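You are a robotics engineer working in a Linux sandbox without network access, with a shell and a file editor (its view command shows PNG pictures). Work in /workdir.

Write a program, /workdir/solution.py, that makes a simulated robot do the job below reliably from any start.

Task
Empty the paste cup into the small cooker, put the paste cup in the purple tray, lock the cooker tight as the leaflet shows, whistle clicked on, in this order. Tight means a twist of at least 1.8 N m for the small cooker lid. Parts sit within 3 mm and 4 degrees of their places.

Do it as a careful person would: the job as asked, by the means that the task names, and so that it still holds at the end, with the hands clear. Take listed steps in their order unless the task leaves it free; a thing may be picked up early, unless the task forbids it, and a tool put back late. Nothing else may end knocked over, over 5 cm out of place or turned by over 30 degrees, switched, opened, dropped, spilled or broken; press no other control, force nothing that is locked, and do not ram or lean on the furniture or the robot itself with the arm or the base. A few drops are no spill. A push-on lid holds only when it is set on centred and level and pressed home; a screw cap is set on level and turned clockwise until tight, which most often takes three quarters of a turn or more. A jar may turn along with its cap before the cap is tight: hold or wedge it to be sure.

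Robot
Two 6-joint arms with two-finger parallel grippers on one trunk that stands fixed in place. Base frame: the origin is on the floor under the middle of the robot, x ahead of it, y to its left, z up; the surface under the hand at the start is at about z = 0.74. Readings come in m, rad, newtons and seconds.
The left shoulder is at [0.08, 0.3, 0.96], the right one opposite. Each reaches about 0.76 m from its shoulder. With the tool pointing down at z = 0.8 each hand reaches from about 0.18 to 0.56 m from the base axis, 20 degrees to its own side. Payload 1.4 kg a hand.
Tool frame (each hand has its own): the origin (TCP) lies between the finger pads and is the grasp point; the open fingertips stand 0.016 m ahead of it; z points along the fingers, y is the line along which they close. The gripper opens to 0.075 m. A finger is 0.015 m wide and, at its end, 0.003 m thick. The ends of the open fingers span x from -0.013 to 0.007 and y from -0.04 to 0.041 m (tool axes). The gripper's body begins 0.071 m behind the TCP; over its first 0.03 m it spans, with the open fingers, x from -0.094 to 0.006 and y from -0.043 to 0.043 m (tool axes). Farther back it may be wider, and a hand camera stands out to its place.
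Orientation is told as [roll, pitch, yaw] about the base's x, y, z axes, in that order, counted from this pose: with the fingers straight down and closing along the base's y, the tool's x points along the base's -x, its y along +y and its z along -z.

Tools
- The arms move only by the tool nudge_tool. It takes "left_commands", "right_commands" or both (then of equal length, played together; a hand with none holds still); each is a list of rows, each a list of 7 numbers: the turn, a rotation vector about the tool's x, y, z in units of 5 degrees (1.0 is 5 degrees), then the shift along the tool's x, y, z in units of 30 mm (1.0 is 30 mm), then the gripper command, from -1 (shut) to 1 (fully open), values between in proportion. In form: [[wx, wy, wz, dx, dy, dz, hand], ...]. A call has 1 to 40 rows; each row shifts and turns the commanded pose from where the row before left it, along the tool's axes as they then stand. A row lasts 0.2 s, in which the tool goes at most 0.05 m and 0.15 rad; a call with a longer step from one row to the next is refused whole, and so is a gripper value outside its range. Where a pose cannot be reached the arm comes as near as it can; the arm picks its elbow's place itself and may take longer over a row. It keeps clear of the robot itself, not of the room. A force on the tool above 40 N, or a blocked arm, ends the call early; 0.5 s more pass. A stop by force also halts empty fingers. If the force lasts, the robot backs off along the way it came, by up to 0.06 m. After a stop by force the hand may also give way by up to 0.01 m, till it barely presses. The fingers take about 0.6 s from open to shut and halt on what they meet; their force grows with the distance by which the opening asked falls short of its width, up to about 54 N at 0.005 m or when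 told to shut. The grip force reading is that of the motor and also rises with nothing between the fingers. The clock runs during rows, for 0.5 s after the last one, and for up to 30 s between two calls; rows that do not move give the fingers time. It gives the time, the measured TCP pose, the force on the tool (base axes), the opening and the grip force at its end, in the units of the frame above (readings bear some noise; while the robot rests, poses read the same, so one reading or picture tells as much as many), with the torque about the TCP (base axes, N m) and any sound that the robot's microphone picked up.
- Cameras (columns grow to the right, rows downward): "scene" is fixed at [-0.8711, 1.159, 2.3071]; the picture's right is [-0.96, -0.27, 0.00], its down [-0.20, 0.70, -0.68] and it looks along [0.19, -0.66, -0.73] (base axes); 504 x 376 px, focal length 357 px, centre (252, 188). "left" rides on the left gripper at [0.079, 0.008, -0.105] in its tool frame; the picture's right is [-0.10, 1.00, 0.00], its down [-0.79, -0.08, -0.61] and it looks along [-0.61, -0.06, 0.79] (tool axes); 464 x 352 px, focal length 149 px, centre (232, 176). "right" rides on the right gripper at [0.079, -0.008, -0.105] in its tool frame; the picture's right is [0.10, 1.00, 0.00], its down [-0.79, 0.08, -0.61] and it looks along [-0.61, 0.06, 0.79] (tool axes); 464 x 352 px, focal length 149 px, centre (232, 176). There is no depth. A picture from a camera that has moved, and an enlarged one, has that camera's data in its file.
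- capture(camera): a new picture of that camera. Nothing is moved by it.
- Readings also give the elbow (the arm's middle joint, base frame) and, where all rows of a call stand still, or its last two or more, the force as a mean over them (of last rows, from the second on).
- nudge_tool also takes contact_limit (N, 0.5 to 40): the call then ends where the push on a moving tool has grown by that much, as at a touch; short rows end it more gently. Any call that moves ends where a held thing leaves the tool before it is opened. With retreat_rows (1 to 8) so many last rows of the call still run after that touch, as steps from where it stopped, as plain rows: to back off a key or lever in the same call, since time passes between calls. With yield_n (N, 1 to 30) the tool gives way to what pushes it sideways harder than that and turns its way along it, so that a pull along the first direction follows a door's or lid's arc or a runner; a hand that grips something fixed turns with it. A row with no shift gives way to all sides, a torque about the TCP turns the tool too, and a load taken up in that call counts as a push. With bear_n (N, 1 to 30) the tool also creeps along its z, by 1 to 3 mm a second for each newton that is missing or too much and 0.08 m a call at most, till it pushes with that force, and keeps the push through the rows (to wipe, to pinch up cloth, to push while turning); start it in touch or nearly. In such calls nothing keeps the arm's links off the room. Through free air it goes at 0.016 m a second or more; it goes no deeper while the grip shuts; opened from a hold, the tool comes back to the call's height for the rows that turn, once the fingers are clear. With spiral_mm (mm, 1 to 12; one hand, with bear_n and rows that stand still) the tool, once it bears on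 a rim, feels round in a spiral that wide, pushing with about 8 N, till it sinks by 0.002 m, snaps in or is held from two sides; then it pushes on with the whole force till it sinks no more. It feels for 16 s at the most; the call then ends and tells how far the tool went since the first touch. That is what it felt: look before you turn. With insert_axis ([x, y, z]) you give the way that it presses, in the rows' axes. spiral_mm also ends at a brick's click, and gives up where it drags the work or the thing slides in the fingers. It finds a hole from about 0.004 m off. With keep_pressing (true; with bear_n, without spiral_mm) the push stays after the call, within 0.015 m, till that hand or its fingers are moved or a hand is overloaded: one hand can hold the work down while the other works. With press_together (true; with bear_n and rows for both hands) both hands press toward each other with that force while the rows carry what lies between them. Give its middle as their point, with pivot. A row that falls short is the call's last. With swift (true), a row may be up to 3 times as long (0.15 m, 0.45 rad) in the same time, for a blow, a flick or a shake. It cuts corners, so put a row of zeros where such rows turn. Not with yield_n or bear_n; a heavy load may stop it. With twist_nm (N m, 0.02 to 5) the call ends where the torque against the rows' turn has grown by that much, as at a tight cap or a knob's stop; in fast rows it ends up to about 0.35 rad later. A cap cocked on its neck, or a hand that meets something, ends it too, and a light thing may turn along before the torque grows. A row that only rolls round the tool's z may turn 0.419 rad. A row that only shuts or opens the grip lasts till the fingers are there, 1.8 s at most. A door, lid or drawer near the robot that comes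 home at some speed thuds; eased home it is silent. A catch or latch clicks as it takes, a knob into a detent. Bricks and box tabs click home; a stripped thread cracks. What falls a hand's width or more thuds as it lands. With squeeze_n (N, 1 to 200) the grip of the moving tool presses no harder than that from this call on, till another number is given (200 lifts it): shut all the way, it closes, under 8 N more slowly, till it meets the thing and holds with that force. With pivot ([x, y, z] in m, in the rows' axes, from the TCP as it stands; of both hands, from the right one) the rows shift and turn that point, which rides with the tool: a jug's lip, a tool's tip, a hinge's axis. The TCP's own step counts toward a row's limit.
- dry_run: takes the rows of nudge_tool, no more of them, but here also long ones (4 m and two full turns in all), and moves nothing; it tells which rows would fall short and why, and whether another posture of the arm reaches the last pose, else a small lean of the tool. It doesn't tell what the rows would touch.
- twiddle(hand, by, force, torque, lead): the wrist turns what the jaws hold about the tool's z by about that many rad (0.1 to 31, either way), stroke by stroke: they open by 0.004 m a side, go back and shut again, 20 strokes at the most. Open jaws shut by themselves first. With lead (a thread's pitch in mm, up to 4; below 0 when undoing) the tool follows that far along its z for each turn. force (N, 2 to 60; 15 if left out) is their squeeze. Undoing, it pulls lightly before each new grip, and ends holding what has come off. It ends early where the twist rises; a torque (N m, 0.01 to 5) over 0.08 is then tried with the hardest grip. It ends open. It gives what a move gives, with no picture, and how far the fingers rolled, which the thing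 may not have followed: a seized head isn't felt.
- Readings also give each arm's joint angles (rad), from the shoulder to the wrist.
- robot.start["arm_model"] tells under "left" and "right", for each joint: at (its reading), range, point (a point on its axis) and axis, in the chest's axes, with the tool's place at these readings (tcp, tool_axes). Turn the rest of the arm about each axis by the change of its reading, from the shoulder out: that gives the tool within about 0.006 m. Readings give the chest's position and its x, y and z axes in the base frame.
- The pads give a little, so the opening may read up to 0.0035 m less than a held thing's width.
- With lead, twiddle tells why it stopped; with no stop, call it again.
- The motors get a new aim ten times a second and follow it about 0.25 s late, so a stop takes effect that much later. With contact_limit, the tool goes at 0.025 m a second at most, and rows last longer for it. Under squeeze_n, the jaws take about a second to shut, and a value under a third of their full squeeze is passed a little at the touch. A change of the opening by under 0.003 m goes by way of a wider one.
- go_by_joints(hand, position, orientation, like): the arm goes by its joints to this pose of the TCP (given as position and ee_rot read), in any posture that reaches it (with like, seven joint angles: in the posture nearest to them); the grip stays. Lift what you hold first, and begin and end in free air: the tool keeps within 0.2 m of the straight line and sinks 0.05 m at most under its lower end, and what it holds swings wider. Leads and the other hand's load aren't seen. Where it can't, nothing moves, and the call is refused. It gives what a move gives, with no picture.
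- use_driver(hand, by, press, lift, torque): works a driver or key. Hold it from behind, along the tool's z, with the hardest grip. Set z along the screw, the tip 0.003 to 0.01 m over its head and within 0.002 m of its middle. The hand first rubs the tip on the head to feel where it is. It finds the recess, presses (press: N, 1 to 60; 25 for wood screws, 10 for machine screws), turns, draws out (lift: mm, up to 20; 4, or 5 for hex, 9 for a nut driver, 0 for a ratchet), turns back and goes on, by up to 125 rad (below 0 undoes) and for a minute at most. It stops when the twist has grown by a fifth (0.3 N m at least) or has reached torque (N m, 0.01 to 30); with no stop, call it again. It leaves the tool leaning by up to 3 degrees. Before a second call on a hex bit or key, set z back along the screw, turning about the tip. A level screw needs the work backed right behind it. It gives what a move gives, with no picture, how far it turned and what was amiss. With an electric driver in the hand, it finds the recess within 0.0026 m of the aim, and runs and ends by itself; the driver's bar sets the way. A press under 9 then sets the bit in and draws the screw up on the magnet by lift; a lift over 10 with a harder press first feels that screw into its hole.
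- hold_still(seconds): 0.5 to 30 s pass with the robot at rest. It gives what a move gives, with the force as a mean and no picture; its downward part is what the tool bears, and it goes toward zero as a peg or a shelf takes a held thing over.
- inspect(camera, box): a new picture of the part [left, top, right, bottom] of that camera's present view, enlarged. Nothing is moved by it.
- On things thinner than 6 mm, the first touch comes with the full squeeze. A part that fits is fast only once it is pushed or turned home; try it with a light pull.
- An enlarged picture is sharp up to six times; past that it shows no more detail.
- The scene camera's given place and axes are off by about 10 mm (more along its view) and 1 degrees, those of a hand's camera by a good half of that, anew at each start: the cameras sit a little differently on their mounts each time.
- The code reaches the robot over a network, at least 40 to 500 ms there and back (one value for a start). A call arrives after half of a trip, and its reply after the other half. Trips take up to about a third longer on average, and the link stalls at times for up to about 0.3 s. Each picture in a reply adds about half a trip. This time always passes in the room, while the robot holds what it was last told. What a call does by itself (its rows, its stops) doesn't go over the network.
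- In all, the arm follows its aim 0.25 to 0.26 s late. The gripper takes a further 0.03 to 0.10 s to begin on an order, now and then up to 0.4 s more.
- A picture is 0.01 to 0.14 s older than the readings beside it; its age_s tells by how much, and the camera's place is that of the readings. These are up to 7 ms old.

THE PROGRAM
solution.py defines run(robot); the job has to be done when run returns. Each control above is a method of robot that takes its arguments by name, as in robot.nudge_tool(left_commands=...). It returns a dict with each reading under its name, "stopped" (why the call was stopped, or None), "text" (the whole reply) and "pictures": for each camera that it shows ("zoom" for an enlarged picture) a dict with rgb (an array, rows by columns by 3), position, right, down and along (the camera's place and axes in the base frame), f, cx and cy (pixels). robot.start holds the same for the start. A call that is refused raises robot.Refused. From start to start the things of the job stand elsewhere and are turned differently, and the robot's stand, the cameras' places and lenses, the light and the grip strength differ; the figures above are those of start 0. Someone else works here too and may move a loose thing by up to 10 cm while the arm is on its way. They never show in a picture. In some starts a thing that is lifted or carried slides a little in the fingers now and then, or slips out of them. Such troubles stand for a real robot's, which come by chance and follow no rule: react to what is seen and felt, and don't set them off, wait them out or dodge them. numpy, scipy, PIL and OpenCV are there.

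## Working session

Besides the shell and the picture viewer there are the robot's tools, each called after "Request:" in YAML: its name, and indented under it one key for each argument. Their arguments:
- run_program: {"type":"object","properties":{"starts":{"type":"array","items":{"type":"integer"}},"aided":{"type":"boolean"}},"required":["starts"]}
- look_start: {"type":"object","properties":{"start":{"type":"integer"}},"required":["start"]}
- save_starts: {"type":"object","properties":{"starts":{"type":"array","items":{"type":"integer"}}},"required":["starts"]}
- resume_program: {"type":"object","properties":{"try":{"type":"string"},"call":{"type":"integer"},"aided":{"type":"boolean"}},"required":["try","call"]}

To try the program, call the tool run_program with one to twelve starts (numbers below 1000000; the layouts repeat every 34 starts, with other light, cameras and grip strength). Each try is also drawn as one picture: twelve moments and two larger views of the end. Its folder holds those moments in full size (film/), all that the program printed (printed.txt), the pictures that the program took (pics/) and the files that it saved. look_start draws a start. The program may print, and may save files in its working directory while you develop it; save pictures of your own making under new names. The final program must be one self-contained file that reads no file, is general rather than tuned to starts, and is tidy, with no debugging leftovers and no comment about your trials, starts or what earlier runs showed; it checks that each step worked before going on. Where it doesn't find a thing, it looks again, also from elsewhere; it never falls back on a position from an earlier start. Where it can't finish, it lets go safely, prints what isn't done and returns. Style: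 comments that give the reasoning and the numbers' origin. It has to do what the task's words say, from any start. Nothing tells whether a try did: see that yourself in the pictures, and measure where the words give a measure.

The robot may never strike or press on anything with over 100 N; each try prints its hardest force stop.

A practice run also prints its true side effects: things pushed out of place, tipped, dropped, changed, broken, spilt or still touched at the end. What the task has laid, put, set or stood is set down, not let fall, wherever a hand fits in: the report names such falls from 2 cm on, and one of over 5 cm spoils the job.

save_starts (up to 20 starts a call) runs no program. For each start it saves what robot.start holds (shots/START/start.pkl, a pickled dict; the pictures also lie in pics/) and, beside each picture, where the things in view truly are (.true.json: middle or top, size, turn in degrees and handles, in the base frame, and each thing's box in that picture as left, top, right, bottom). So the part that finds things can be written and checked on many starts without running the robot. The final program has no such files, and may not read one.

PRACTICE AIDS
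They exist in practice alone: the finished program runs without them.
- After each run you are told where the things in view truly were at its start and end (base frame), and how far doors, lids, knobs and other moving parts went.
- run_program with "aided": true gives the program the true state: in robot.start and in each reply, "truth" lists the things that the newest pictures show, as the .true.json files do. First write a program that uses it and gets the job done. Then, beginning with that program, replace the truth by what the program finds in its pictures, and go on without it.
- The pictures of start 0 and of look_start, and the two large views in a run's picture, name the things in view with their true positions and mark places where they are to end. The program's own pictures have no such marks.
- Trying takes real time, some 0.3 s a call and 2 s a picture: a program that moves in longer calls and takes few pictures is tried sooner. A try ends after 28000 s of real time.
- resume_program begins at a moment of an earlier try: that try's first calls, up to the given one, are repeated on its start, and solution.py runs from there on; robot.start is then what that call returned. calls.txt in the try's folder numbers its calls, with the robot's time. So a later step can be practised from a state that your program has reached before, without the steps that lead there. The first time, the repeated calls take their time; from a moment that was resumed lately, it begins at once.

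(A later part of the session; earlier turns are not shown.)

```bash
cd /workdir && ls && wc -l src/*.py dev/*.py && cat src/00_head.py src/10_geometry.py src/20_arm.py
```

```text
dev
pics
runs
shots
solution.py
src
start0
tmp
tools
    13 src/00_head.py
    83 src/10_geometry.py
   208 src/20_arm.py
   259 src/30_things.py
   295 src/40_vision.py
    89 dev/arm0.py
    62 dev/ba.py
    40 dev/dv.py
    19 dev/h_collect.py
    34 dev/h_shape.py
    58 dev/kin.py
   866 dev/lib.py
    18 dev/rec.py
    65 dev/rig.py
    15 dev/vis.py
  2124 total
"""Load and lock a small pressure cooker with two arms and their hand cameras."""
import itertools

import cv2
import numpy as np
from scipy.spatial.transform import Rotation

TABLE = 0.74  # height of the table top, from the robot's description
DEG = np.pi / 180


class Trouble(Exception):
    """A step did not go as planned; the caller looks again and retries."""
# ------------------------------------------------------------------ geometry
# Poses are 4 x 4 matrices; all helpers also take stacks of them.

def turn(axis, angle):
    """A rotation about the x (0), y (1) or z (2) axis."""
    angle = np.asarray(angle, float)
    pose = np.tile(np.eye(4), angle.shape + (1, 1))
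    i, j = (axis + 1) % 3, (axis + 2) % 3
    pose[..., i, i] = pose[..., j, j] = np.cos(angle)
    pose[..., j, i] = np.sin(angle)
    pose[..., i, j] = -np.sin(angle)
    return pose


def vectors(*parts):
    return np.stack(np.broadcast_arrays(*parts), -1).astype(float)


def shift(x=0.0, y=0.0, z=0.0):
    offset = vectors(x, y, z)
    pose = np.tile(np.eye(4), offset.shape[:-1] + (1, 1))
    pose[..., :3, 3] = offset
    return pose


def upright(x, y, z, yaw=0.0):
    return shift(x, y, z) @ turn(2, yaw)


def small_move(step):
    """The pose for a rotation vector and a shift, given as six numbers."""
    step = np.asarray(step, float)
    pose = shift(*np.moveaxis(step[..., 3:], -1, 0))
    pose[..., :3, :3] = Rotation.from_rotvec(step[..., :3]).as_matrix()
    return pose


def invert(pose):
    return np.linalg.inv(pose)


def difference(a, b):
    """Rotation vector and shift that lead from a to b, in a's axes."""
    step = invert(a) @ b
    return np.concatenate([Rotation.from_matrix(step[..., :3, :3]).as_rotvec(), step[..., :3, 3]], -1)


def place(pose, points):
    """Points given in the pose's frame, in its parent's frame."""
    return points @ np.swapaxes(pose[..., :3, :3], -1, -2) + pose[..., None, :3, 3]


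def origin(pose):
    return pose[..., :3, 3]


def heading(pose):
    return np.arctan2(pose[..., 1, 0], pose[..., 0, 0])


def lean(pose):
    return np.arccos(np.clip(pose[..., 2, 2], -1, 1))


def length(vector):
    return np.linalg.norm(vector, axis=-1)


def wrap(angle):
    return (angle + np.pi) % (2 * np.pi) - np.pi


def screws(axes, points):
    """Columns (spin, velocity at the base origin) for unit turns about lines."""
    return np.hstack([axes, np.cross(points, axes)]).T


DOWN = turn(1, np.pi)  # the tool's axes with the fingers straight down


def hand(x, y, z, yaw, tilt):
    """A tool pose whose fingers point `tilt` off straight down, toward `yaw`."""
    return upright(x, y, z, yaw) @ turn(1, -np.asarray(tilt)) @ DOWN
# ---------------------------------------------------------------------- arms

JOINTS = [0, 1, 3, 4, 5, 6]  # of the seven reported joints, the third is fixed
OPEN = 0.075
# How far a joint rests behind its command after a move (friction over stiffness), and its stiffness in
# N m per rad. Both come from the joints' step responses; the lag is refined while the arm works.
LAG = np.array([0.35, 1.2, 1.0, 0.9, 0.6, 0.7]) * DEG
STIFFNESS = np.array([80.0, 80.0, 80.0, 10.0, 10.0, 10.0])


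class Arm:
    """Kinematics and command state of one arm.

    Joint angles are base, shoulder, elbow, wrist pitch, wrist yaw and roll. They are always the true
    ones: the motors' readings plus `offset`, which the cameras calibrate.
    """

    def __init__(self, start, name):
        self.name = name
        self.side = 1 if name == "left" else -1
        model, chest = start["arm_model"][name], np.array(start["chest position"])
        point, axis = np.array(model["point"])[JOINTS] + chest, np.array(model["axis"])[JOINTS]
        tool = shift(*(chest + model["tcp"]))
        tool[:3, :3] = Rotation.from_matrix(np.transpose(model["tool_axes"])).as_matrix()
        wrist = point[5] + axis[5] * ((point[4] - point[5]) @ axis[5])  # where the last two axes cross
        self.base = np.r_[point[0, :2], point[1, 2]]
        self.links = length(np.diff([self.base, *point[1:4], wrist], axis=0))
        self.wrist_to_tool = (origin(tool) - wrist) @ tool[:3, :3]
        self.offset = np.zeros(6)
        # The model's readings and ranges, carried over to the angles used here.
        self.q = self.solve(tool)
        self.sign = np.sign((self.screws()[:3].T * axis).sum(1))
        self.zero = self.q - self.sign * np.array(model["at"])[JOINTS]
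        self.limits = np.sort(self.zero + self.sign * np.array(model["range"])[JOINTS].T, axis=0)
        self.limits[0, 2] = 15 * DEG  # a straighter elbow has no reach left to correct with
        self.read(start)
        self.command = self.q.copy()
        self.opening = OPEN
        self.lag = np.array([-LAG, LAG])  # moving down, moving up
        self.load = np.zeros(4)  # weight in N and its centre in tool axes
        self.travel = 0.0  # joint travel since the last calibration
        # The camera's nominal mount, from the robot's description.
        along = np.array([-0.610, -0.060 * self.side, 0.790])
        right = np.array([-0.060 * self.side, 0.610, 0.0])
        self.mount = shift(0.0792, 0.0079 * self.side, -0.1048)
        self.mount[:3, :3] = np.transpose([v / length(v) for v in (right, np.cross(along, right), along)])

    def read(self, reply):
        """Take the joints from the reported tool pose, which has finer digits than the joint readings."""
        pose = shift(*reply[self.name + "_position"])
        pose[:3, :3] = Rotation.from_euler("xyz", reply[self.name + "_ee_rot"]).as_matrix()
        self.q = self.solve(pose @ DOWN) + self.offset
        self.width = reply[self.name + "_width"]
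        self.wrench = np.r_[reply[self.name + "_wrist_torque"],
                            reply.get(self.name + "_mean force", reply[self.name + "_contact_force"])]

    def chain(self, q):
        """The tool pose, and the places of base, shoulder, elbow, wrist pitch joint and wrist centre."""
        base, shoulder, elbow, pitch, yaw, roll = np.moveaxis(q, -1, 0)
        slope = vectors(0, shoulder, shoulder + elbow, shoulder + elbow + pitch + np.pi / 2)
        out, drop = (np.cumsum(np.insert(self.links * f(slope), 0, 0, axis=-1), -1) for f in (np.cos, np.sin))
        points = self.base + vectors(out * np.cos(base)[..., None], out * np.sin(base)[..., None], -drop)
        tool = turn(2, base) @ turn(1, shoulder + elbow + pitch) @ turn(0, yaw) @ DOWN @ turn(2, roll)
        tool[..., :3, 3] = points[..., 4, :] + tool[..., :3, :3] @ self.wrist_to_tool
        return tool, points

    def tool(self, q=None):
        return self.chain(self.q if q is None else q)[0]

    def camera(self):
        return self.tool() @ self.mount

    def solve(self, tool):
        """Joint angles for tool poses, elbow up. A pose out of reach gives a straight elbow."""
        x, y, z = np.moveaxis(origin(tool) - tool[..., :3, :3] @ self.wrist_to_tool - self.base, -1, 0)
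        base = np.arctan2(y, x)
        seen = turn(2, -base) @ tool
        slope, yaw = np.arctan2(-seen[..., 0, 2], -seen[..., 2, 2]), np.arcsin(np.clip(seen[..., 1, 2], -1, 1))
        roll = heading(DOWN @ turn(0, -yaw) @ turn(1, -slope) @ seen)
        first, upper, fore, last = self.links
        out, drop = np.hypot(x, y) - first + last * np.sin(slope), -z - last * np.cos(slope)
        elbow = np.arccos(np.clip((out**2 + drop**2 - upper**2 - fore**2) / (2 * upper * fore), -1, 1))
        shoulder = np.arctan2(drop, out) - np.arctan2(fore * np.sin(elbow), upper + fore * np.cos(elbow))
        return vectors(base, shoulder, elbow, slope - shoulder - elbow, yaw, roll)

    def slack(self, q):
        """The angle by which a posture stays inside the joint ranges; negative if it does not."""
        q = q - self.offset
        return np.minimum(q - self.limits[0], self.limits[1] - q).min(-1)

    def screws(self, q=None):
        q = self.q if q is None else q
        tool, points = self.chain(q)
        link = turn(2, q[0]) @ turn(1, q[1:4].sum())
        axes = np.array([[0, 0, 1], link[:3, 1], link[:3, 1], link[:3, 1], link[:3, 0], tool[:3, 2]])
        return screws(axes, points[[0, 1, 2, 3, 4, 4]])

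    def jacobian(self, q, point):
        """The velocity of a point on the tool (tool axes) for each joint."""
        twist, at = self.screws(q), place(self.tool(q), np.array([point]))[0]
        return twist[3:] + np.cross(twist[:3].T, at).T

    def deflection(self, q, force, point):
        """How far the command must lead the joints for a point on the tool to exert a force."""
        return force @ self.jacobian(q, point) / STIFFNESS

    def sag(self, q):
        return self.deflection(q, np.array([0, 0, self.load[0]]), self.load[1:])

    def commands(self, path):
        """Commands that make the soft, sticky joints follow a path, and how each joint is driven at its end.

        A joint only moves once its command leads it by the friction lag, so the lead swings over to that
        lag as soon as the path asks for about 0.15 degrees in a new direction.
        """
        last, lead = self.q, self.command - (self.q - self.offset) - self.sag(self.q)
        commands, driven = [], np.zeros(6)
        for q in path:
            change, last = q - last, q
            lead = lead + 14 * change
            driven = np.where(abs(change) < 1e-9, driven, (lead >= self.lag[1]) * 1.0 - (lead <= self.lag[0]))
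            lead = np.clip(lead, *self.lag)
            commands.append(np.clip(q - self.offset + lead + self.sag(q), *self.limits))
        return np.array(commands), driven

    def learn(self, driven):
        """After a move through free air, each driven joint shows its present lag."""
        lead = self.command - (self.q - self.offset) - self.sag(self.q)
        for row, direction in enumerate((-1, 1)):
            miss = np.clip(lead - self.lag[row], -LAG, LAG) * (driven == direction)
            self.lag[row] += 0.35 * miss
            self.lag[1 - row] += 0.1 * miss


def paced(arm, path, pace):
    """Resample a joint path into rows that start and end gently; pace 1 is about 0.2 m a second."""
    tools = arm.tool(path)
    steps = difference(tools[:-1], tools[1:])
    cost = np.max([length(steps[:, :3]) / 0.11, length(steps[:, 3:]) / 0.036,
                   abs(np.diff(path, axis=0)).max(1) / 0.14], axis=0) + 1e-9
    way = np.r_[0, np.cumsum(cost)]
    count = int(way[-1] / pace) + 3
    speed = np.minimum(np.minimum(np.arange(count) + 1, count - np.arange(count)), 3)
    marks = np.cumsum(speed) / speed.sum() * way[-1]
    return np.transpose([np.interp(marks, way, joint) for joint in path.T])


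class Motors:
    """Sends joint commands to the robot as rows and keeps the arms' readings up to date."""

    def __init__(self, robot):
        self.robot = robot
        self.arms = [Arm(robot.start, name) for name in ("left", "right")]
        self.heard = ""

    def take(self, reply):
        for arm in self.arms:
            before = arm.q
            arm.read(reply)
            arm.travel += abs(arm.q - before).max()
        self.heard += " ".join(line for line in reply["text"].splitlines() if "heard" in line)

    def send(self, commands, rest=2):
        """Play {arm: joint commands} together, then rest for some rows."""
        count = max(map(len, commands.values())) + rest
        poses = {}
        for arm, goals in commands.items():
            goals = np.vstack([arm.command, *goals])
            poses[arm] = arm.tool(goals[np.minimum(np.arange(count + 1), len(goals) - 1)])
            arm.command = goals[-1]
        steps = {arm: difference(pose[:-1], pose[1:]) for arm, pose in poses.items()}
        # A row may turn 0.15 rad and go 0.05 m; longer ones are cut into equal parts.
        parts = np.max([np.maximum(length(s[:, :3]) / 0.145, length(s[:, 3:]) / 0.048) for s in steps.values()], 0)
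        rows = {arm: [] for arm in steps}
        for arm, (index, n) in itertools.product(steps, enumerate(parts.astype(int) + 1)):
            spin, way = steps[arm][index, :3] / n, steps[arm][index, 3:] / n
            for part in range(n):
                along = Rotation.from_rotvec(-spin * part).apply(way)
                rows[arm].append(np.r_[spin / (5 * DEG), along / 0.03, 2 * arm.opening / OPEN - 1].tolist())
        for first in range(0, len(rows[arm]), 40):
            reply = self.robot.nudge_tool(**{a.name + "_commands": r[first:first + 40] for a, r in rows.items()})
            self.take(reply)
            if reply["stopped"]:
                for arm in commands:
                    self.relax(arm)
                raise Trouble("the arm was stopped: " + reply["stopped"])

    def relax(self, arm):
        """Put the command back where the arm is; after a stop it is no longer known."""
        q = np.clip(arm.q - arm.offset, arm.limits[0] + DEG, arm.limits[1] - DEG)
        tool = arm.tool(q)
        self.take(self.robot.go_by_joints(
            hand=arm.name, position=origin(tool).tolist(),
            orientation=Rotation.from_matrix((tool @ DOWN)[:3, :3]).as_euler("xyz").tolist(),
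            like=np.insert((q - arm.zero) * arm.sign, 2, 0).tolist()))
        arm.command = q

    def follow(self, paths, pace=1.0, touch=False):
        """Move along {arm: joint path}. With `touch` the arm may end in contact, which teaches nothing."""
        plans = {arm: arm.commands(paced(arm, np.vstack([arm.q, path]), pace)) for arm, path in paths.items()}
        self.send({arm: plan[0] for arm, plan in plans.items()})
        if not touch:
            for arm, (_, driven) in plans.items():
                arm.learn(driven)

    def jaws(self, arm, opening):
        arm.opening = opening
        self.send({arm: [arm.command]}, rest=3)
```

```bash
cd /workdir && cat src/30_things.py
```

```text
# -------------------------------------------------------------------- things
# Each thing has its frame at the middle of its foot, with x along its handle. Sizes are the parts' own,
# measured on them.

GREY, PURPLE, YELLOW, STEEL, RED, DARK, WHITE, ANY = range(8)  # colour features; ANY stands for no expectation


def ring(radius, z, count):
    angle = (np.arange(count) + 0.5) * 2 * np.pi / count
    return vectors(radius * np.cos(angle), radius * np.sin(angle), z)


class Drum:
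    """An upright cylinder, or a ring if it has a hole."""

    def __init__(self, radius, low, high, hole=-1.0):
        self.radius, self.low, self.high, self.hole = radius, low, high, hole

    def sideways(self, x, y):
        out = np.hypot(x, y)
        return np.maximum(out - self.radius, self.hole - out)

    def distance(self, points):
        side = self.sideways(points[..., 0], points[..., 1])
        level = np.maximum(points[..., 2] - self.high, self.low - points[..., 2])
        return np.hypot(np.maximum(side, 0), np.maximum(level, 0)) + np.minimum(np.maximum(side, level), 0)

    def skin(self):
        count = int(self.radius / 0.003) + 6
        return np.vstack([ring(self.radius, z, count) for z in (self.low, self.high)])


class Block(Drum):
    """A box, given by its spans along x and y."""

    def __init__(self, xs, ys, low, high):
        self.xs, self.ys, self.low, self.high = xs, ys, low, high

    def sideways(self, x, y):
        x, y = np.maximum(self.xs[0] - x, x - self.xs[1]), np.maximum(self.ys[0] - y, y - self.ys[1])
        return np.hypot(np.maximum(x, 0), np.maximum(y, 0)) + np.minimum(np.maximum(x, y), 0)

    def skin(self):
        return np.array(list(itertools.product(np.linspace(*self.xs, 6), self.ys, (self.low, self.high))))


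# An outline is a function of the eye's place in the thing's frame. It gives one row for each edge point:
# the point, the outward normal, the tangent, the feature found inside, and how far inside to test it.

def edge_rows(points, normals, tangents, feature, inset):
    points, normals, tangents = np.broadcast_arrays(points, normals, tangents)
    return np.hstack([points, normals, tangents, np.tile([feature, inset], (len(points), 1))])


def wall(points, normals, high, feature, inset):
    """An upright wall's outline is its foot where it faces the eye, and its top where it faces away."""
    def outline(eye):
        facing = ((eye - points) * normals).sum(1) > 0
        seen = np.c_[points[:, :2], np.where(facing == (eye[2] > points[:, 2]), points[:, 2], high)]
        return edge_rows(seen, normals, np.cross([0, 0, 1], normals), feature, inset)
    return outline


def arc(radius, z, feature, inset, count=40):
    """The foot of a round wall, on the side that faces the eye."""
    def outline(eye):
        angle = np.arctan2(eye[1], eye[0]) + np.linspace(-0.9, 0.9, count) * np.arccos(min(radius / length(eye[:2]), 1))
        normals = vectors(np.cos(angle), np.sin(angle), 0)
        rows = edge_rows(radius * normals + [0, 0, z], normals, np.cross([0, 0, 1], normals), feature, inset)
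        return rows if length(eye[:2]) > 0.4 * abs(eye[2] - z) + radius else rows[:0]  # hidden from above
    return outline


def circle(radius, low, high, feature, inset, count=60, hole=False):
    return wall(ring(radius, low, count), ring(-1.0 if hole else 1.0, 0, count), high, feature, inset)


def border(corners, feature, inset, spacing=0.008):
    """A wall through corners (x, y, low, high) that run anticlockwise, and its mirror image about x."""
    corners, points, normals = np.array(corners), [], []
    for a, b in zip(corners, corners[1:]):
        count = int(length((b - a)[:2]) / spacing) + 1
        points += [a + (b - a) * (i + 0.5) / count for i in range(count)]
        normals += [np.array([b[1] - a[1], a[0] - b[0], 0]) / length((b - a)[:2])] * count
    points, normals = np.vstack([points, np.multiply(points, [1, -1, 1, 1])]), np.array(normals)
    return wall(points[:, :3], np.vstack([normals, normals * [1, -1, 1]]), points[:, 3], feature, inset)


def flanks(radius, low, high, feature, count=5, flare=0.0):
    """The two lines at which a round wall turns away from the eye; its radius grows by `flare` per height."""
    def outline(eye):
        half = np.arccos(min((radius + flare * eye[2]) / length(eye[:2]), 1))
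        angle = np.arctan2(eye[1], eye[0]) + np.repeat([-half, half], count)
        normals, z = vectors(np.cos(angle), np.sin(angle), 0), np.tile(np.linspace(low, high, count), 2)
        points = (radius + flare * z)[:, None] * normals + vectors(0, 0, z)
        rows = edge_rows(points, normals, flare * normals + [0, 0, 1], feature, min(radius, 0.004))
        return rows if length(eye[:2]) > 0.6 * abs(eye[2] - high) + radius else rows[:0]  # too short from above
    return outline


class Thing:
    """A part with its shape for planning (`solids`), for finding (`spots`) and for measuring (`edges`).

    `spots` are (feature, points, weight) that do not depend on how it is turned. `pose` is relative to
    `parent`: an arm's tool, another thing, or None for the base frame.
    """

    def __init__(self, name, solids, spots, edges, turns=False, weight=0.0, centre=(0, 0, 0)):
        self.name, self.solids, self.spots, self.edges, self.turns = name, solids, spots, edges, turns
        self.weight, self.centre = weight, np.array([centre], float)
        self.pose, self.parent = None, None
        self.skin = np.vstack([solid.skin() for solid in solids]) if solids else None

    def world(self):
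        if self.parent is None:
            return self.pose
        return (self.parent.tool() if isinstance(self.parent, Arm) else self.parent.world()) @ self.pose

    def holder(self):
        return self.parent if isinstance(self.parent, Arm) else None

    def outline(self, eye):
        return np.vstack([edge(eye) for edge in self.edges])

    def distance(self, points):
        return np.min([solid.distance(points) for solid in self.solids], axis=0)


TRAY_FLOOR = 0.004
GASKET_REST = 0.014  # the gasket waits on four posts in the tray
GASKET_RADIUS = 0.0765  # of the middle of its section
GASKET_SEAT = 0.105  # the ledge inside the pot's rim
LID_SEAT = 0.098  # the skirt of a seated lid reaches 10 mm below the pot's rim
WHISTLE_SEAT = 0.037  # above the lid's foot
HANDLE_END = 0.2138


def handle(low, high):
    """Solids and outline of the long handle, which the pot and the lid have alike."""
    corners = [(HANDLE_END, 0), (HANDLE_END, 0.0085), (0.2072, 0.0139), (0.14, 0.0124), (0.115, 0.0177), (0.09, 0.0184)]
    return ([Block((0.071, 0.125), (-0.0185, 0.0185), low, high), Block((0.12, HANDLE_END), (-0.014, 0.014), low, high)],
            border([(x, y, low, high) for x, y in corners], GREY, 0.006))


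def make_things():
    # Upright steel walls mirror the table, so only their upper faces look grey.
    blocks, edge = handle(0.0737, 0.0888)
    pot = Thing(
        "pot",
        [Drum(0.076, 0, 0.1), Drum(0.0845, 0.101, 0.108), Block((-0.104, -0.075), (-0.023, 0.023), 0.077, 0.086), *blocks],
        [(GREY, ring(0.079, 0.107, 24), 1), (GREY, ring(0.06, 0.107, 12), -0.4), (GREY, ring(0.098, 0.107, 16), -0.6)],
        [circle(0.0842, 0.1075, 0.108, GREY, 0.004), circle(0.0738, 0.1028, 0.1056, GREY, 0.004, 48, hole=True), edge,
         flanks(0.0759, 0.015, 0.07, ANY), arc(0.0752, 0.0078, ANY, 0.004, 12),
         border([(-0.088, 0.023, 0.0783, 0.085), (-0.104, 0.023, 0.0783, 0.085), (-0.104, 0, 0.0783, 0.085)], GREY, 0.005)],
        turns=True)
    blocks, edge = handle(0.017, 0.0316)
    lid = Thing(
        "lid",
        [Drum(0.089, 0, 0.016), Drum(0.05, 0.01, 0.025), Drum(0.004, 0.02, 0.05),
         Block((0.1, 0.195), (-0.0107, 0.0107), 0, 0.017), *blocks],
        [(GREY, ring(0.04, 0.025, 8), 0.4), (GREY, ring(0.074, 0.018, 20), 0.6), (GREY, ring(0.108, 0.006, 24), -1)],
        [circle(0.0866, 0.0131, 0.0167, GREY, 0.005, 72), arc(0.0882, 0, ANY, 0.004, 24), edge,
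         border([(0.19, 0.0107, 0.001, 0.017), (0.11, 0.0107, 0.001, 0.017)], GREY, 0.005)],
        turns=True, weight=3.2, centre=(0.03, 0, 0.02))
    gasket = Thing(
        "gasket", [Drum(0.0805, 0, 0.006, hole=0.0725)],
        [(DARK, ring(GASKET_RADIUS, 0.003, 24), 1), (DARK, ring(0.063, 0.003, 12), -0.5),
         (DARK, ring(0.09, 0.003, 12), -0.5)],
        [circle(0.0805, 0.0005, 0.0041, DARK, 0.004), circle(0.0721, 0.0005, 0.0041, DARK, 0.004, hole=True)], weight=0.2)
    cup = Thing(
        "cup", [Drum(0.028, 0, 0.072)],
        [(STEEL, ring(0.02, 0.072, 12), 1), (STEEL, ring(0.038, 0.072, 12), -1)],
        [circle(0.0274, 0.0715, 0.0715, STEEL, 0.004, 40), flanks(0.0246, 0.01, 0.06, ANY, flare=0.044),
         arc(0.0232, 0, ANY, 0.004, 6)],
        weight=1.0, centre=(0, 0, 0.03))
    whistle = Thing(
        "whistle", [Drum(0.014, 0, 0.031)],
        [(RED, ring(0.006, 0.029, 6), 1), (RED, ring(0.024, 0.025, 10), -1)],
        [circle(0.0107, 0.0193, 0.0286, RED, 0.004, 24), flanks(0.0107, 0.021, 0.027, RED, 3),
         flanks(0.0138, 0.004, 0.014, ANY, 4)], weight=0.6, centre=(0, 0, 0.015))
    sides = [[(0.1092, 0), (0.1092, 0.14)], [(0.095, 0.1542), (-0.095, 0.1542)], [(-0.1092, 0.14), (-0.1092, 0)]]
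    tray = Thing(
        "tray",
        [Block((-0.11, 0.11), (-0.155, 0.155), 0, TRAY_FLOOR)]
        + [Block((x - 0.004, x + 0.004), (-0.155, 0.155), 0, 0.014) for x in (-0.106, 0.106)]
        + [Block((-0.11, 0.11), (y - 0.004, y + 0.004), 0, 0.014) for y in (-0.151, 0.151)],
        [(PURPLE, ring(0.04, 0, 6), 0.3), (PURPLE, ring(0.095, 0, 12), 0.5), (PURPLE, ring(0.14, 0, 16), 0.5),
         (PURPLE, ring(0.2, 0, 16), -1)],
        [border([(x, y, 0.009, 0.009) for x, y in side], PURPLE, 0.006, 0.012) for side in sides], turns=True)
    # The leaflet faces the robot and leans back from its foot. It is only ever an obstacle.
    across = np.linspace(-0.2, 0.2, 15)
    leaflet = Thing(
        "leaflet", [Block((x, 0.2), (-0.23, 0.23), 0, top) for x, top in ((0, 0.09), (0.03, 0.18), (0.06, 0.27))],
        [(WHITE, vectors(0.004, across, 0.008), 0.5), (WHITE, vectors(0.02, across, 0.04), 0.5),
         (WHITE, vectors(-0.012, across, 0), -0.7), (WHITE, vectors(0.004, [-0.23, 0.23], 0.008), -0.3)], [])
    return tray, lid, pot, cup, gasket, whistle, leaflet


# A finger's section at some heights along the tool's z: its thickness at the camera's side (x = 5.6 mm)
# and the x of its far edge, in mm.
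FINGER_Z = np.array([-62, -41, -33, -25, -17, -9, -1, 7, 13.4, 15.5])
FINGER_THICKNESS = np.array([22, 20.3, 17, 13.6, 10.1, 7.1, 5.8, 4.3, 3.1, 1.5])
FINGER_FAR = np.array([-85, -55, -47.3, -40.8, -34.3, -28.1, -21.5, -13.4, -6.9, -4.4])


def finger_edges(width, side, z):
    """Points on a finger's outer near edge, inner near edge and far edge."""
    inner = width * 500 - 0.12
    return [vectors(x, side * y, z) / 1000 for x, y in (
        (5.6, inner + np.interp(z, FINGER_Z, FINGER_THICKNESS)), (5.6, inner),
        (np.interp(z, FINGER_Z, FINGER_FAR), inner + 0.041 * (15 - z)))]


def make_fingers(arm):
    """The fingers as a thing of known place, by which the camera's mount is calibrated."""
    def outline(_):
        rows = []
        for side in (-1, 1):
            near = finger_edges(arm.width, side, np.linspace(-38, 12.5, 30))[0]
            far = finger_edges(arm.width, side, np.linspace(-23, 12, 22))[2]
            tip = vectors(0.0051, side * (arm.width / 2 + np.array([0.0006, 0.0009, 0.0012])), 0.016)
            for points, normal in ((near, [0, side, 0]), (far, [0, -side, 0]), (tip, [0, 0, 1])):
                rows.append(edge_rows(points, normal, np.gradient(points, axis=0) * 1000, DARK, 0.0015))
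        return np.vstack(rows)
    fingers = Thing("fingers", [], [], [outline])
    fingers.pose, fingers.parent = np.eye(4), arm
    return fingers


def balls(points, radius):
    return np.c_[points, np.full(len(points), radius)]


def hand_parts(width):
    """The hand as convex groups of balls (x, y, z, radius) in tool axes; the fingers come first."""
    parts = []
    for side in (-1, 1):
        outer, inner, far = finger_edges(width, side, FINGER_Z)
        parts.append(balls(np.vstack([outer, inner, far, (outer + far)[:5] / 2]), 0.0005))
    body = itertools.product(np.linspace(-0.08, -0.008, 4), np.linspace(-0.04, 0.04, 4), [-0.085])
    return parts + [balls(np.array(list(body)), 0.017), balls(vectors(-0.044, 0, [-0.115, -0.14, -0.166]), 0.034),
                    np.array([[0.086, 0, -0.113, 0.02], [0.055, 0, -0.125, 0.01], [0.025, 0, -0.125, 0.01]])]


def link_parts(joints):
    """Upper arm, forearm and wrist link as rows of balls in the base frame."""
    parts = []
    for first, count, radius in ((1, 5, 0.04), (2, 7, 0.035), (3, 2, 0.038)):
        a, b = joints[..., first:first + 1, :], joints[..., first + 1:first + 2, :]
        points = a + (b - a) * np.linspace(0, 1, count)[:, None]
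        parts.append(np.concatenate([points, np.full(points.shape[:-1] + (1,), radius)], -1))
    return parts


def arm_parts(arm, q, width):
    tool, joints = arm.chain(q)
    moved = [np.concatenate([place(tool, part[:, :3]), np.broadcast_to(part[:, 3:], q.shape[:-1] + (len(part), 1))], -1)
             for part in hand_parts(width)]
    return moved + link_parts(joints)
```

```bash
cd /workdir && cat src/40_vision.py
```

```text
# -------------------------------------------------------------------- vision

class Picture:
    """A hand camera's picture, its colour features, and the parts of it that the arms cover."""

    def __init__(self, data, arm, arms):
        self.arm, self.focal, self.centre = arm, data["f"], np.array([data["cx"], data["cy"]])
        rgb = data["rgb"].astype(np.float32)
        self.size = np.array(rgb.shape[1::-1])
        self.colour = cv2.GaussianBlur(rgb / 255, (0, 0), 0.7)
        # Log ratios of the channels do not change with brightness; the added 12 calms the noise in the dark.
        # Wood has red/blue near e^0.8 and red/green near e^0.45; a colour cast moves these by about 0.1.
        red, green, blue = np.moveaxis(np.log(cv2.GaussianBlur(rgb, (0, 0), 0.8) + 12), -1, 0)
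        greenish, bright = green - (red + blue) / 2, np.maximum(np.maximum(red, green), blue)
        grey = np.clip((0.5 - np.hypot(red - blue, 1.7 * greenish)) / 0.35, 0, 1)
        yellow = (greenish - 0.1) / 0.2
        self.features = np.clip(np.dstack([
            grey, (blue - green - 0.08) / 0.25, yellow, np.maximum(grey, yellow), (red - green - 0.6) / 0.3,
            (5.3 - bright) / 1.3, grey * (bright - 4.5) / 0.5, 0 * grey]), 0, 1)
        self.free = np.ones(rgb.shape[:2], np.uint8)
        for each in arms:
            for part in arm_parts(each, each.q, each.width)[:4 if each is arm else None]:
                self.cover(part, 0.002 if each is arm else 0.008)

    def cover(self, part, margin):
        corners = np.array(list(itertools.product((-0.75, 0.75), repeat=3)))
        points = (part[:, None, :3] + (part[:, None, 3:] + margin) * corners).reshape(-1, 3)
        pixels, depth = self.project(invert(self.arm.camera()), points)
        if (depth > 0.02).sum() > 2:
            cv2.fillConvexPoly(self.free, cv2.convexHull(pixels[depth > 0.02].astype(np.int32)), 0)

    def project(self, view, points):
        """Pixels and depths of points; `view` is their frame as seen from the camera."""
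        points = place(view, points)
        depth = points[..., 2]
        return self.centre + self.focal * points[..., :2] / np.maximum(depth, 0.005)[..., None], depth

    def index(self, pixels):
        column, row = np.moveaxis(np.clip(pixels, 0, self.size - 1).astype(int), -1, 0)
        return row, column

    def shows(self, pixels, masked=True):
        inside = ((pixels > 2) & (pixels < self.size - 2)).all(-1)
        return inside & (self.free[self.index(pixels)] > 0) if masked else inside

    def feature(self, pixels, which):
        return self.features[(*self.index(pixels), np.asarray(which, int))]

    def spot_score(self, view, spots):
        """How well the colours fit a thing at each of many places; zero where too little of it shows."""
        score, enough = 0, True
        for which, points, weight in spots:
            pixels, _ = self.project(view, points)
            shown = self.shows(pixels)
            score = score + weight * (self.feature(pixels, which) * shown).sum(-1) / np.maximum(shown.sum(-1), 1)
            enough = enough & (shown.mean(-1) > 0.55)
        return score * enough

    def contrast(self, view, rows, wide=1.0):
        """How much more of its feature lies inside each edge point than outside it."""
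        step = rows[:, 3:6] * rows[:, 10:] * wide
        inner, outer = (self.project(view, rows[:, :3] + way * step)[0] for way in (-1, 1))
        change = length(self.colour[self.index(inner)] - self.colour[self.index(outer)])
        return self.feature(inner, rows[:, 9]) - self.feature(outer, rows[:, 9]) + np.minimum(change, 0.25)

    def find_edges(self, view, rows, reach):
        """The best edge within `reach` pixels of each outline point: its pixel, normal and whether it is clear."""
        pixels, _ = self.project(view, rows[:, :3])
        outward, along = (self.project(view, rows[:, :3] + 1e-4 * rows[:, k:k + 3])[0] - pixels for k in (3, 6))
        normal = along[:, ::-1] * [1, -1] / (length(along)[:, None] + 1e-12)
        normal *= np.sign((normal * outward).sum(1))[:, None]
        way = np.arange(-reach - 2, reach + 2.01, 0.5)
        line = pixels[:, None] + way[:, None] * normal[:, None]
        colour = cv2.remap(self.colour, (line - 0.5).astype(np.float32), None, cv2.INTER_LINEAR,
                           borderMode=cv2.BORDER_REPLICATE)
        slope = length(colour[:, 2:] - colour[:, :-2])
        before, here, after = slope[:, 2:-4], slope[:, 3:-3], slope[:, 4:-2]
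        feature = self.feature(line, rows[:, 9:10])
        likely = np.clip(0.3 + 2 * (feature[:, :-8] - feature[:, 8:]), 0, 1)
        strength = np.sqrt(here) * likely * (here >= before) * (here >= after) * (here > 0.025)
        best = np.argmax(strength * np.exp(-0.7 * (way[4:-4] / reach)**2), axis=1)
        before, here, after, strength = (v[np.arange(len(rows)), best] for v in (before, here, after, strength))
        offset = way[4:-4][best] + 0.25 * (before - after) / np.minimum(before - 2 * here + after, -1e-9)
        return pixels + offset[:, None] * normal, normal, strength > 0.02


def adjoint(pose):
    """Turns a small move in the pose's own axes into spin and velocity at the base origin."""
    axes = pose[:3, :3]
    return np.hstack([screws(axes.T, origin(pose)), np.vstack([0 * axes, axes])])


def spread(tilt, yaw, sideways, height):
    """A pose's standard deviations, from degrees and mm."""
    return np.array([tilt * DEG, tilt * DEG, yaw * DEG, sideways / 1000, sideways / 1000, height / 1000])


class World:
    """What is known of the things, the joint offsets and the camera mounts: one Kalman filter.

    The motors' readings are off by degrees, but the things have known sizes and stand on a level table.
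    So each picture tells both where a thing is and how the camera, and with it the hand, truly stands.
    """

    def __init__(self, motors):
        self.robot, self.arms = motors.robot, motors.arms
        self.things = make_things()
        self.tray, self.lid, self.pot, self.cup, self.gasket, self.whistle, self.leaflet = self.things
        keys = [*self.things, *itertools.product(self.arms, ("joints", "mount"))]
        self.slot = {key: slice(6 * i, 6 * i + 6) for i, key in enumerate(keys)}
        self.cov = np.zeros((6 * len(keys), 6 * len(keys)))
        self.random = np.random.default_rng(0)
        for arm in self.arms:
            # The stated errors: 2 to 6 degrees for the hand, about 5 mm and 0.5 degrees for its camera.
            # Yet the fingertips are only some millimetres off, so the joints' errors largely cancel there.
            tip = arm.jacobian(arm.q, np.zeros(3))
            joints = self.slot[arm, "joints"]
            self.cov[joints, joints] = np.linalg.inv(np.eye(6) / (2.5 * DEG)**2 + tip.T @ tip / 0.0035**2)
            self.loosen((arm, "mount"), spread(0.4, 0.4, 3.5, 6))

    def loosen(self, key, deviation):
        self.cov[self.slot[key], self.slot[key]] += np.diag(np.square(deviation))

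    def put(self, thing, pose, deviation, parent=None):
        """Start a thing's estimate anew at a pose in the base frame."""
        thing.parent, thing.pose = parent, np.eye(4)
        thing.pose = invert(thing.world()) @ pose
        self.cov[self.slot[thing]] = self.cov[:, self.slot[thing]] = 0
        self.loosen(thing, deviation * [1, 1, thing.turns, 1, 1, 1])

    def motion(self, body):
        """How an arm's tool or a thing moves with each number of the state."""
        motion = np.zeros((6, len(self.cov)))
        if isinstance(body, Arm):
            motion[:, self.slot[body, "joints"]] = body.screws()
        elif body is not None:
            motion = self.motion(body.parent)
            if body in self.slot:
                motion[:, self.slot[body]] = adjoint(body.world())
        return motion

    def view_motion(self, arm, thing):
        """How a thing moves before a camera with each number of the state, in the thing's own axes."""
        camera = self.motion(arm)
        camera[:, self.slot[arm, "mount"]] = adjoint(arm.camera())
        return adjoint(invert(thing.world())) @ (self.motion(thing) - camera)

    def view_cov(self, arm, thing):
        motion = self.view_motion(arm, thing)
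        return motion @ self.cov @ motion.T

    def state(self):
        return [(arm.offset, arm.mount) for arm in self.arms], [thing.pose for thing in self.things]

    def set_state(self, state, change):
        for arm, (offset, mount) in zip(self.arms, state[0]):
            offset = offset + change[self.slot[arm, "joints"]]
            arm.q, arm.offset = arm.q + offset - arm.offset, offset
            arm.mount = mount @ small_move(change[self.slot[arm, "mount"]])
        for thing, pose in zip(self.things, state[1]):
            thing.pose = None if pose is None else pose @ small_move(change[self.slot[thing]])

    def visible(self, picture, thing, pose):
        """The outline rows of a thing at a pose that nothing hides, and their share of all rows."""
        eye = origin(picture.arm.camera())
        rows = thing.outline(place(invert(pose), eye[None])[0])
        pixels, depth = picture.project(invert(picture.arm.camera()) @ pose, rows[:, :3])
        shown = picture.shows(pixels, masked=bool(thing.solids)) & (depth > 0.02)
        points = place(pose, rows[:, :3])
        towards = (eye - points) / length(eye - points)[:, None]
        rays = points[:, None] + towards[:, None] * np.r_[0.006:0.06:0.004, 0.06:0.2:0.008][:, None]
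        front = ((eye - rays) * towards[:, None]).sum(-1) > 0
        for other in self.things if thing.solids else ():
            if other.pose is not None and other not in (self.tray, self.leaflet):
                gap = other.distance(place(invert(pose if other is thing else other.world()), rays))
                shown &= ~(front & (gap < (-0.002 if other is thing else 0.001))).any(1)
        return rows[shown], shown.mean()

    def match(self, picture, thing, pose, cov):
        """Search near a pose for the one whose outline fits the colours best. Gives it and its score."""
        rows, share = self.visible(picture, thing, pose)
        if share < 0.2:
            return pose, 0.0
        view, rows = invert(picture.arm.camera()) @ pose, rows[::1 + len(rows) // 100]
        values, axes = np.linalg.eigh(cov)
        scale = axes * np.sqrt(np.maximum(values, 0))
        # Cross-entropy search in units of the expected error, which also costs a little score.
        mean, root = np.zeros(6), 1.3 * np.eye(6)
        for count in (900, 500, 300, 200, 200):
            tries = mean + self.random.normal(size=(count, 6)) @ root.T
            scores = picture.contrast(view @ small_move(tries @ scale.T), rows).mean(1)
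            best = tries[np.argsort(0.004 * length(tries)**2 - scores)[:count // 15]]
            mean, root = best.mean(0), 1.15 * np.linalg.cholesky(np.cov(best.T) + 1e-6 * np.eye(6))
        return pose @ small_move(scale @ best[0]), picture.contrast(view @ small_move(scale @ best[0]), rows).mean()

    def fit(self, picture, thing, pose):
        """Update the filter from a thing's edges, first sought around `pose`. Tells whether they fit."""
        arm, state, change = picture.arm, self.state(), np.zeros(len(self.cov))
        rows, _ = self.visible(picture, thing, pose)
        view = invert(arm.camera()) @ pose
        if len(rows) < 22:
            return False
        blur = max(1.0, 0.0007 * picture.focal / np.median(picture.project(view, rows[:, :3])[1]))
        for reach in np.array([3, 3, 2, 2, 1.5, 1.5]) * blur:
            pixels, normal, clear = picture.find_edges(view, rows, reach)

            def misses(seen):
                return ((pixels - picture.project(seen, rows[:, :3])[0]) * normal).sum(-1)

            # Edges are good to 0.3 px and shapes to 0.3 mm. Neighbouring points err alike, so a thing
            # counts as 30 points at most, and all of its edges may lie a little too far out together.
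            noise = np.hypot(0.3, 0.0003 * picture.focal / picture.project(view, rows[:, :3])[1])
            weight = clear / (1 + (misses(view) / (0.4 * reach))**2) / noise**2 * min(1, 30 / len(rows))
            weights = np.diag(weight) - np.outer(weight, weight) / (weight.sum() + 1 / noise.mean()**2)
            for _ in range(2):
                view = invert(arm.camera()) @ thing.world()
                slopes = (misses(view) - misses(view @ small_move(1e-6 * np.eye(6)))).T / 1e-6
                slopes = slopes @ self.view_motion(arm, thing)
                gain = np.linalg.solve(np.eye(len(change)) + self.cov @ slopes.T @ weights @ slopes, self.cov)
                change = gain @ slopes.T @ weights @ (misses(view) + slopes @ change)
                self.set_state(state, change)
            view = invert(arm.camera()) @ thing.world()
        # Body and handle must each fit, else a thing that was turned would pass for unchanged.
        support, contrast = clear & (abs(misses(view)) < blur), picture.contrast(view, rows)
        far = (length(rows[:, :2]) > 0.095) & thing.turns
        fits = all(support[part].mean() > 0.45 and contrast[part].mean() > 0.2 for part in (far, ~far) if part.sum() > 10)
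        surprise = change @ np.linalg.pinv(self.cov, hermitian=True, rcond=1e-12) @ change
        self.note = [(round(support[part].mean(), 2), round(contrast[part].mean(), 2)) for part in (~far, far) if part.sum() > 10], round(surprise)
        if not fits or surprise > 40:  # six free numbers should give about 6
            self.set_state(state, 0 * change)
            return False
        self.cov = (gain + gain.T) / 2
        return True

    def shoot(self, arm, box=None):
        reply = self.robot.capture(camera=arm.name) if box is None else self.robot.inspect(camera=arm.name, box=box)
        for each in self.arms:
            # The readings' errors change somewhat with posture and load.
            self.loosen((each, "joints"), np.full(6, 0.25 * DEG * np.sqrt(min(each.travel, 1.5))))
            each.travel = 0.0
        return Picture(next(iter(reply["pictures"].values())), arm, self.arms)

    def calibrate(self, arm):
        """Measure the camera's mount from the outline of the open fingers."""
        picture, fingers = self.shoot(arm, [116, 120, 348, 296]), make_fingers(arm)
        pose, _ = self.match(picture, fingers, fingers.world(), self.view_cov(arm, fingers))
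        return self.fit(picture, fingers, pose)

    def track(self, picture, thing, slack=None):
        """Measure a thing close to where it is believed to be. `slack` is how far it may have shifted."""
        if thing.pose is None:
            return False
        self.loosen(thing, (spread(0, 0.7, 1, 0) if slack is None else slack) * [1, 1, thing.turns, 1, 1, 1])
        pose, score = self.match(picture, thing, thing.world(), self.view_cov(picture.arm, thing))
        return score > 0.15 and self.fit(picture, thing, pose)

    def candidates(self, picture, thing, height):
        """The few places on the table at which the colours fit a thing best."""
        xs, ys = np.arange(0.15, 0.85, 0.006), np.arange(-0.8, 0.75, 0.006)
        poses = shift(xs[:, None], ys, height)
        scores = picture.spot_score(invert(picture.arm.camera()) @ poses, thing.spots).astype(np.float32)
        peaks = np.argwhere((scores == cv2.dilate(scores, np.ones((11, 11)))) & (scores > max(0.2, scores.max() - 0.25)))
        return [poses[i, j] for i, j in sorted(peaks, key=lambda peak: -scores[tuple(peak)])[:3]]

    def rests(self, thing):
        """The heights at which a loose thing may stand."""
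        above = {self.gasket: GASKET_REST, self.whistle: TRAY_FLOOR}
        return TABLE + above.get(thing, 0)

    def detect(self, picture, thing):
        """Search the whole picture for a thing and start its estimate anew. Most of it has to show."""
        before, camera = (thing.pose, thing.parent, self.cov.copy()), picture.arm.camera()
        found = []
        for pose in self.candidates(picture, thing, self.rests(thing)):
            if thing.turns:
                turned = pose @ turn(2, np.arange(0, 360, 4) * DEG)
                outlines = [thing.outline(origin(eye)) for eye in invert(turned) @ camera]
                pose = turned[np.argmax([
                    picture.contrast(view, rows, 1.5) @ picture.shows(picture.project(view, rows[:, :3])[0])
                    for view, rows in zip(invert(camera) @ turned, outlines)])]
            self.put(thing, pose, np.zeros(6))
            if not thing.edges:
                return True
            cov = self.view_cov(picture.arm, thing)
            cov[3:5], cov[:, 3:5] = 0, 0  # the search has already taken up the camera's sideways error
            found.append(self.match(picture, thing, pose, cov + np.diag(spread(0.2, 4, 7, 0.3)**2)))
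        pose, score = max(found, key=lambda each: each[1], default=(None, 0))
        if score > 0.4:
            self.put(thing, upright(*origin(pose)[:2], self.rests(thing), heading(pose)), spread(0.2, 10, 50, 0.3))
            rows, share = self.visible(picture, thing, pose)
            whole = share > 0.55 and (not thing.turns or (rows[:, 0] > 0.095).sum() > 14)
            if whole and self.fit(picture, thing, pose):
                return True
        thing.pose, thing.parent, self.cov = before
        return False
```

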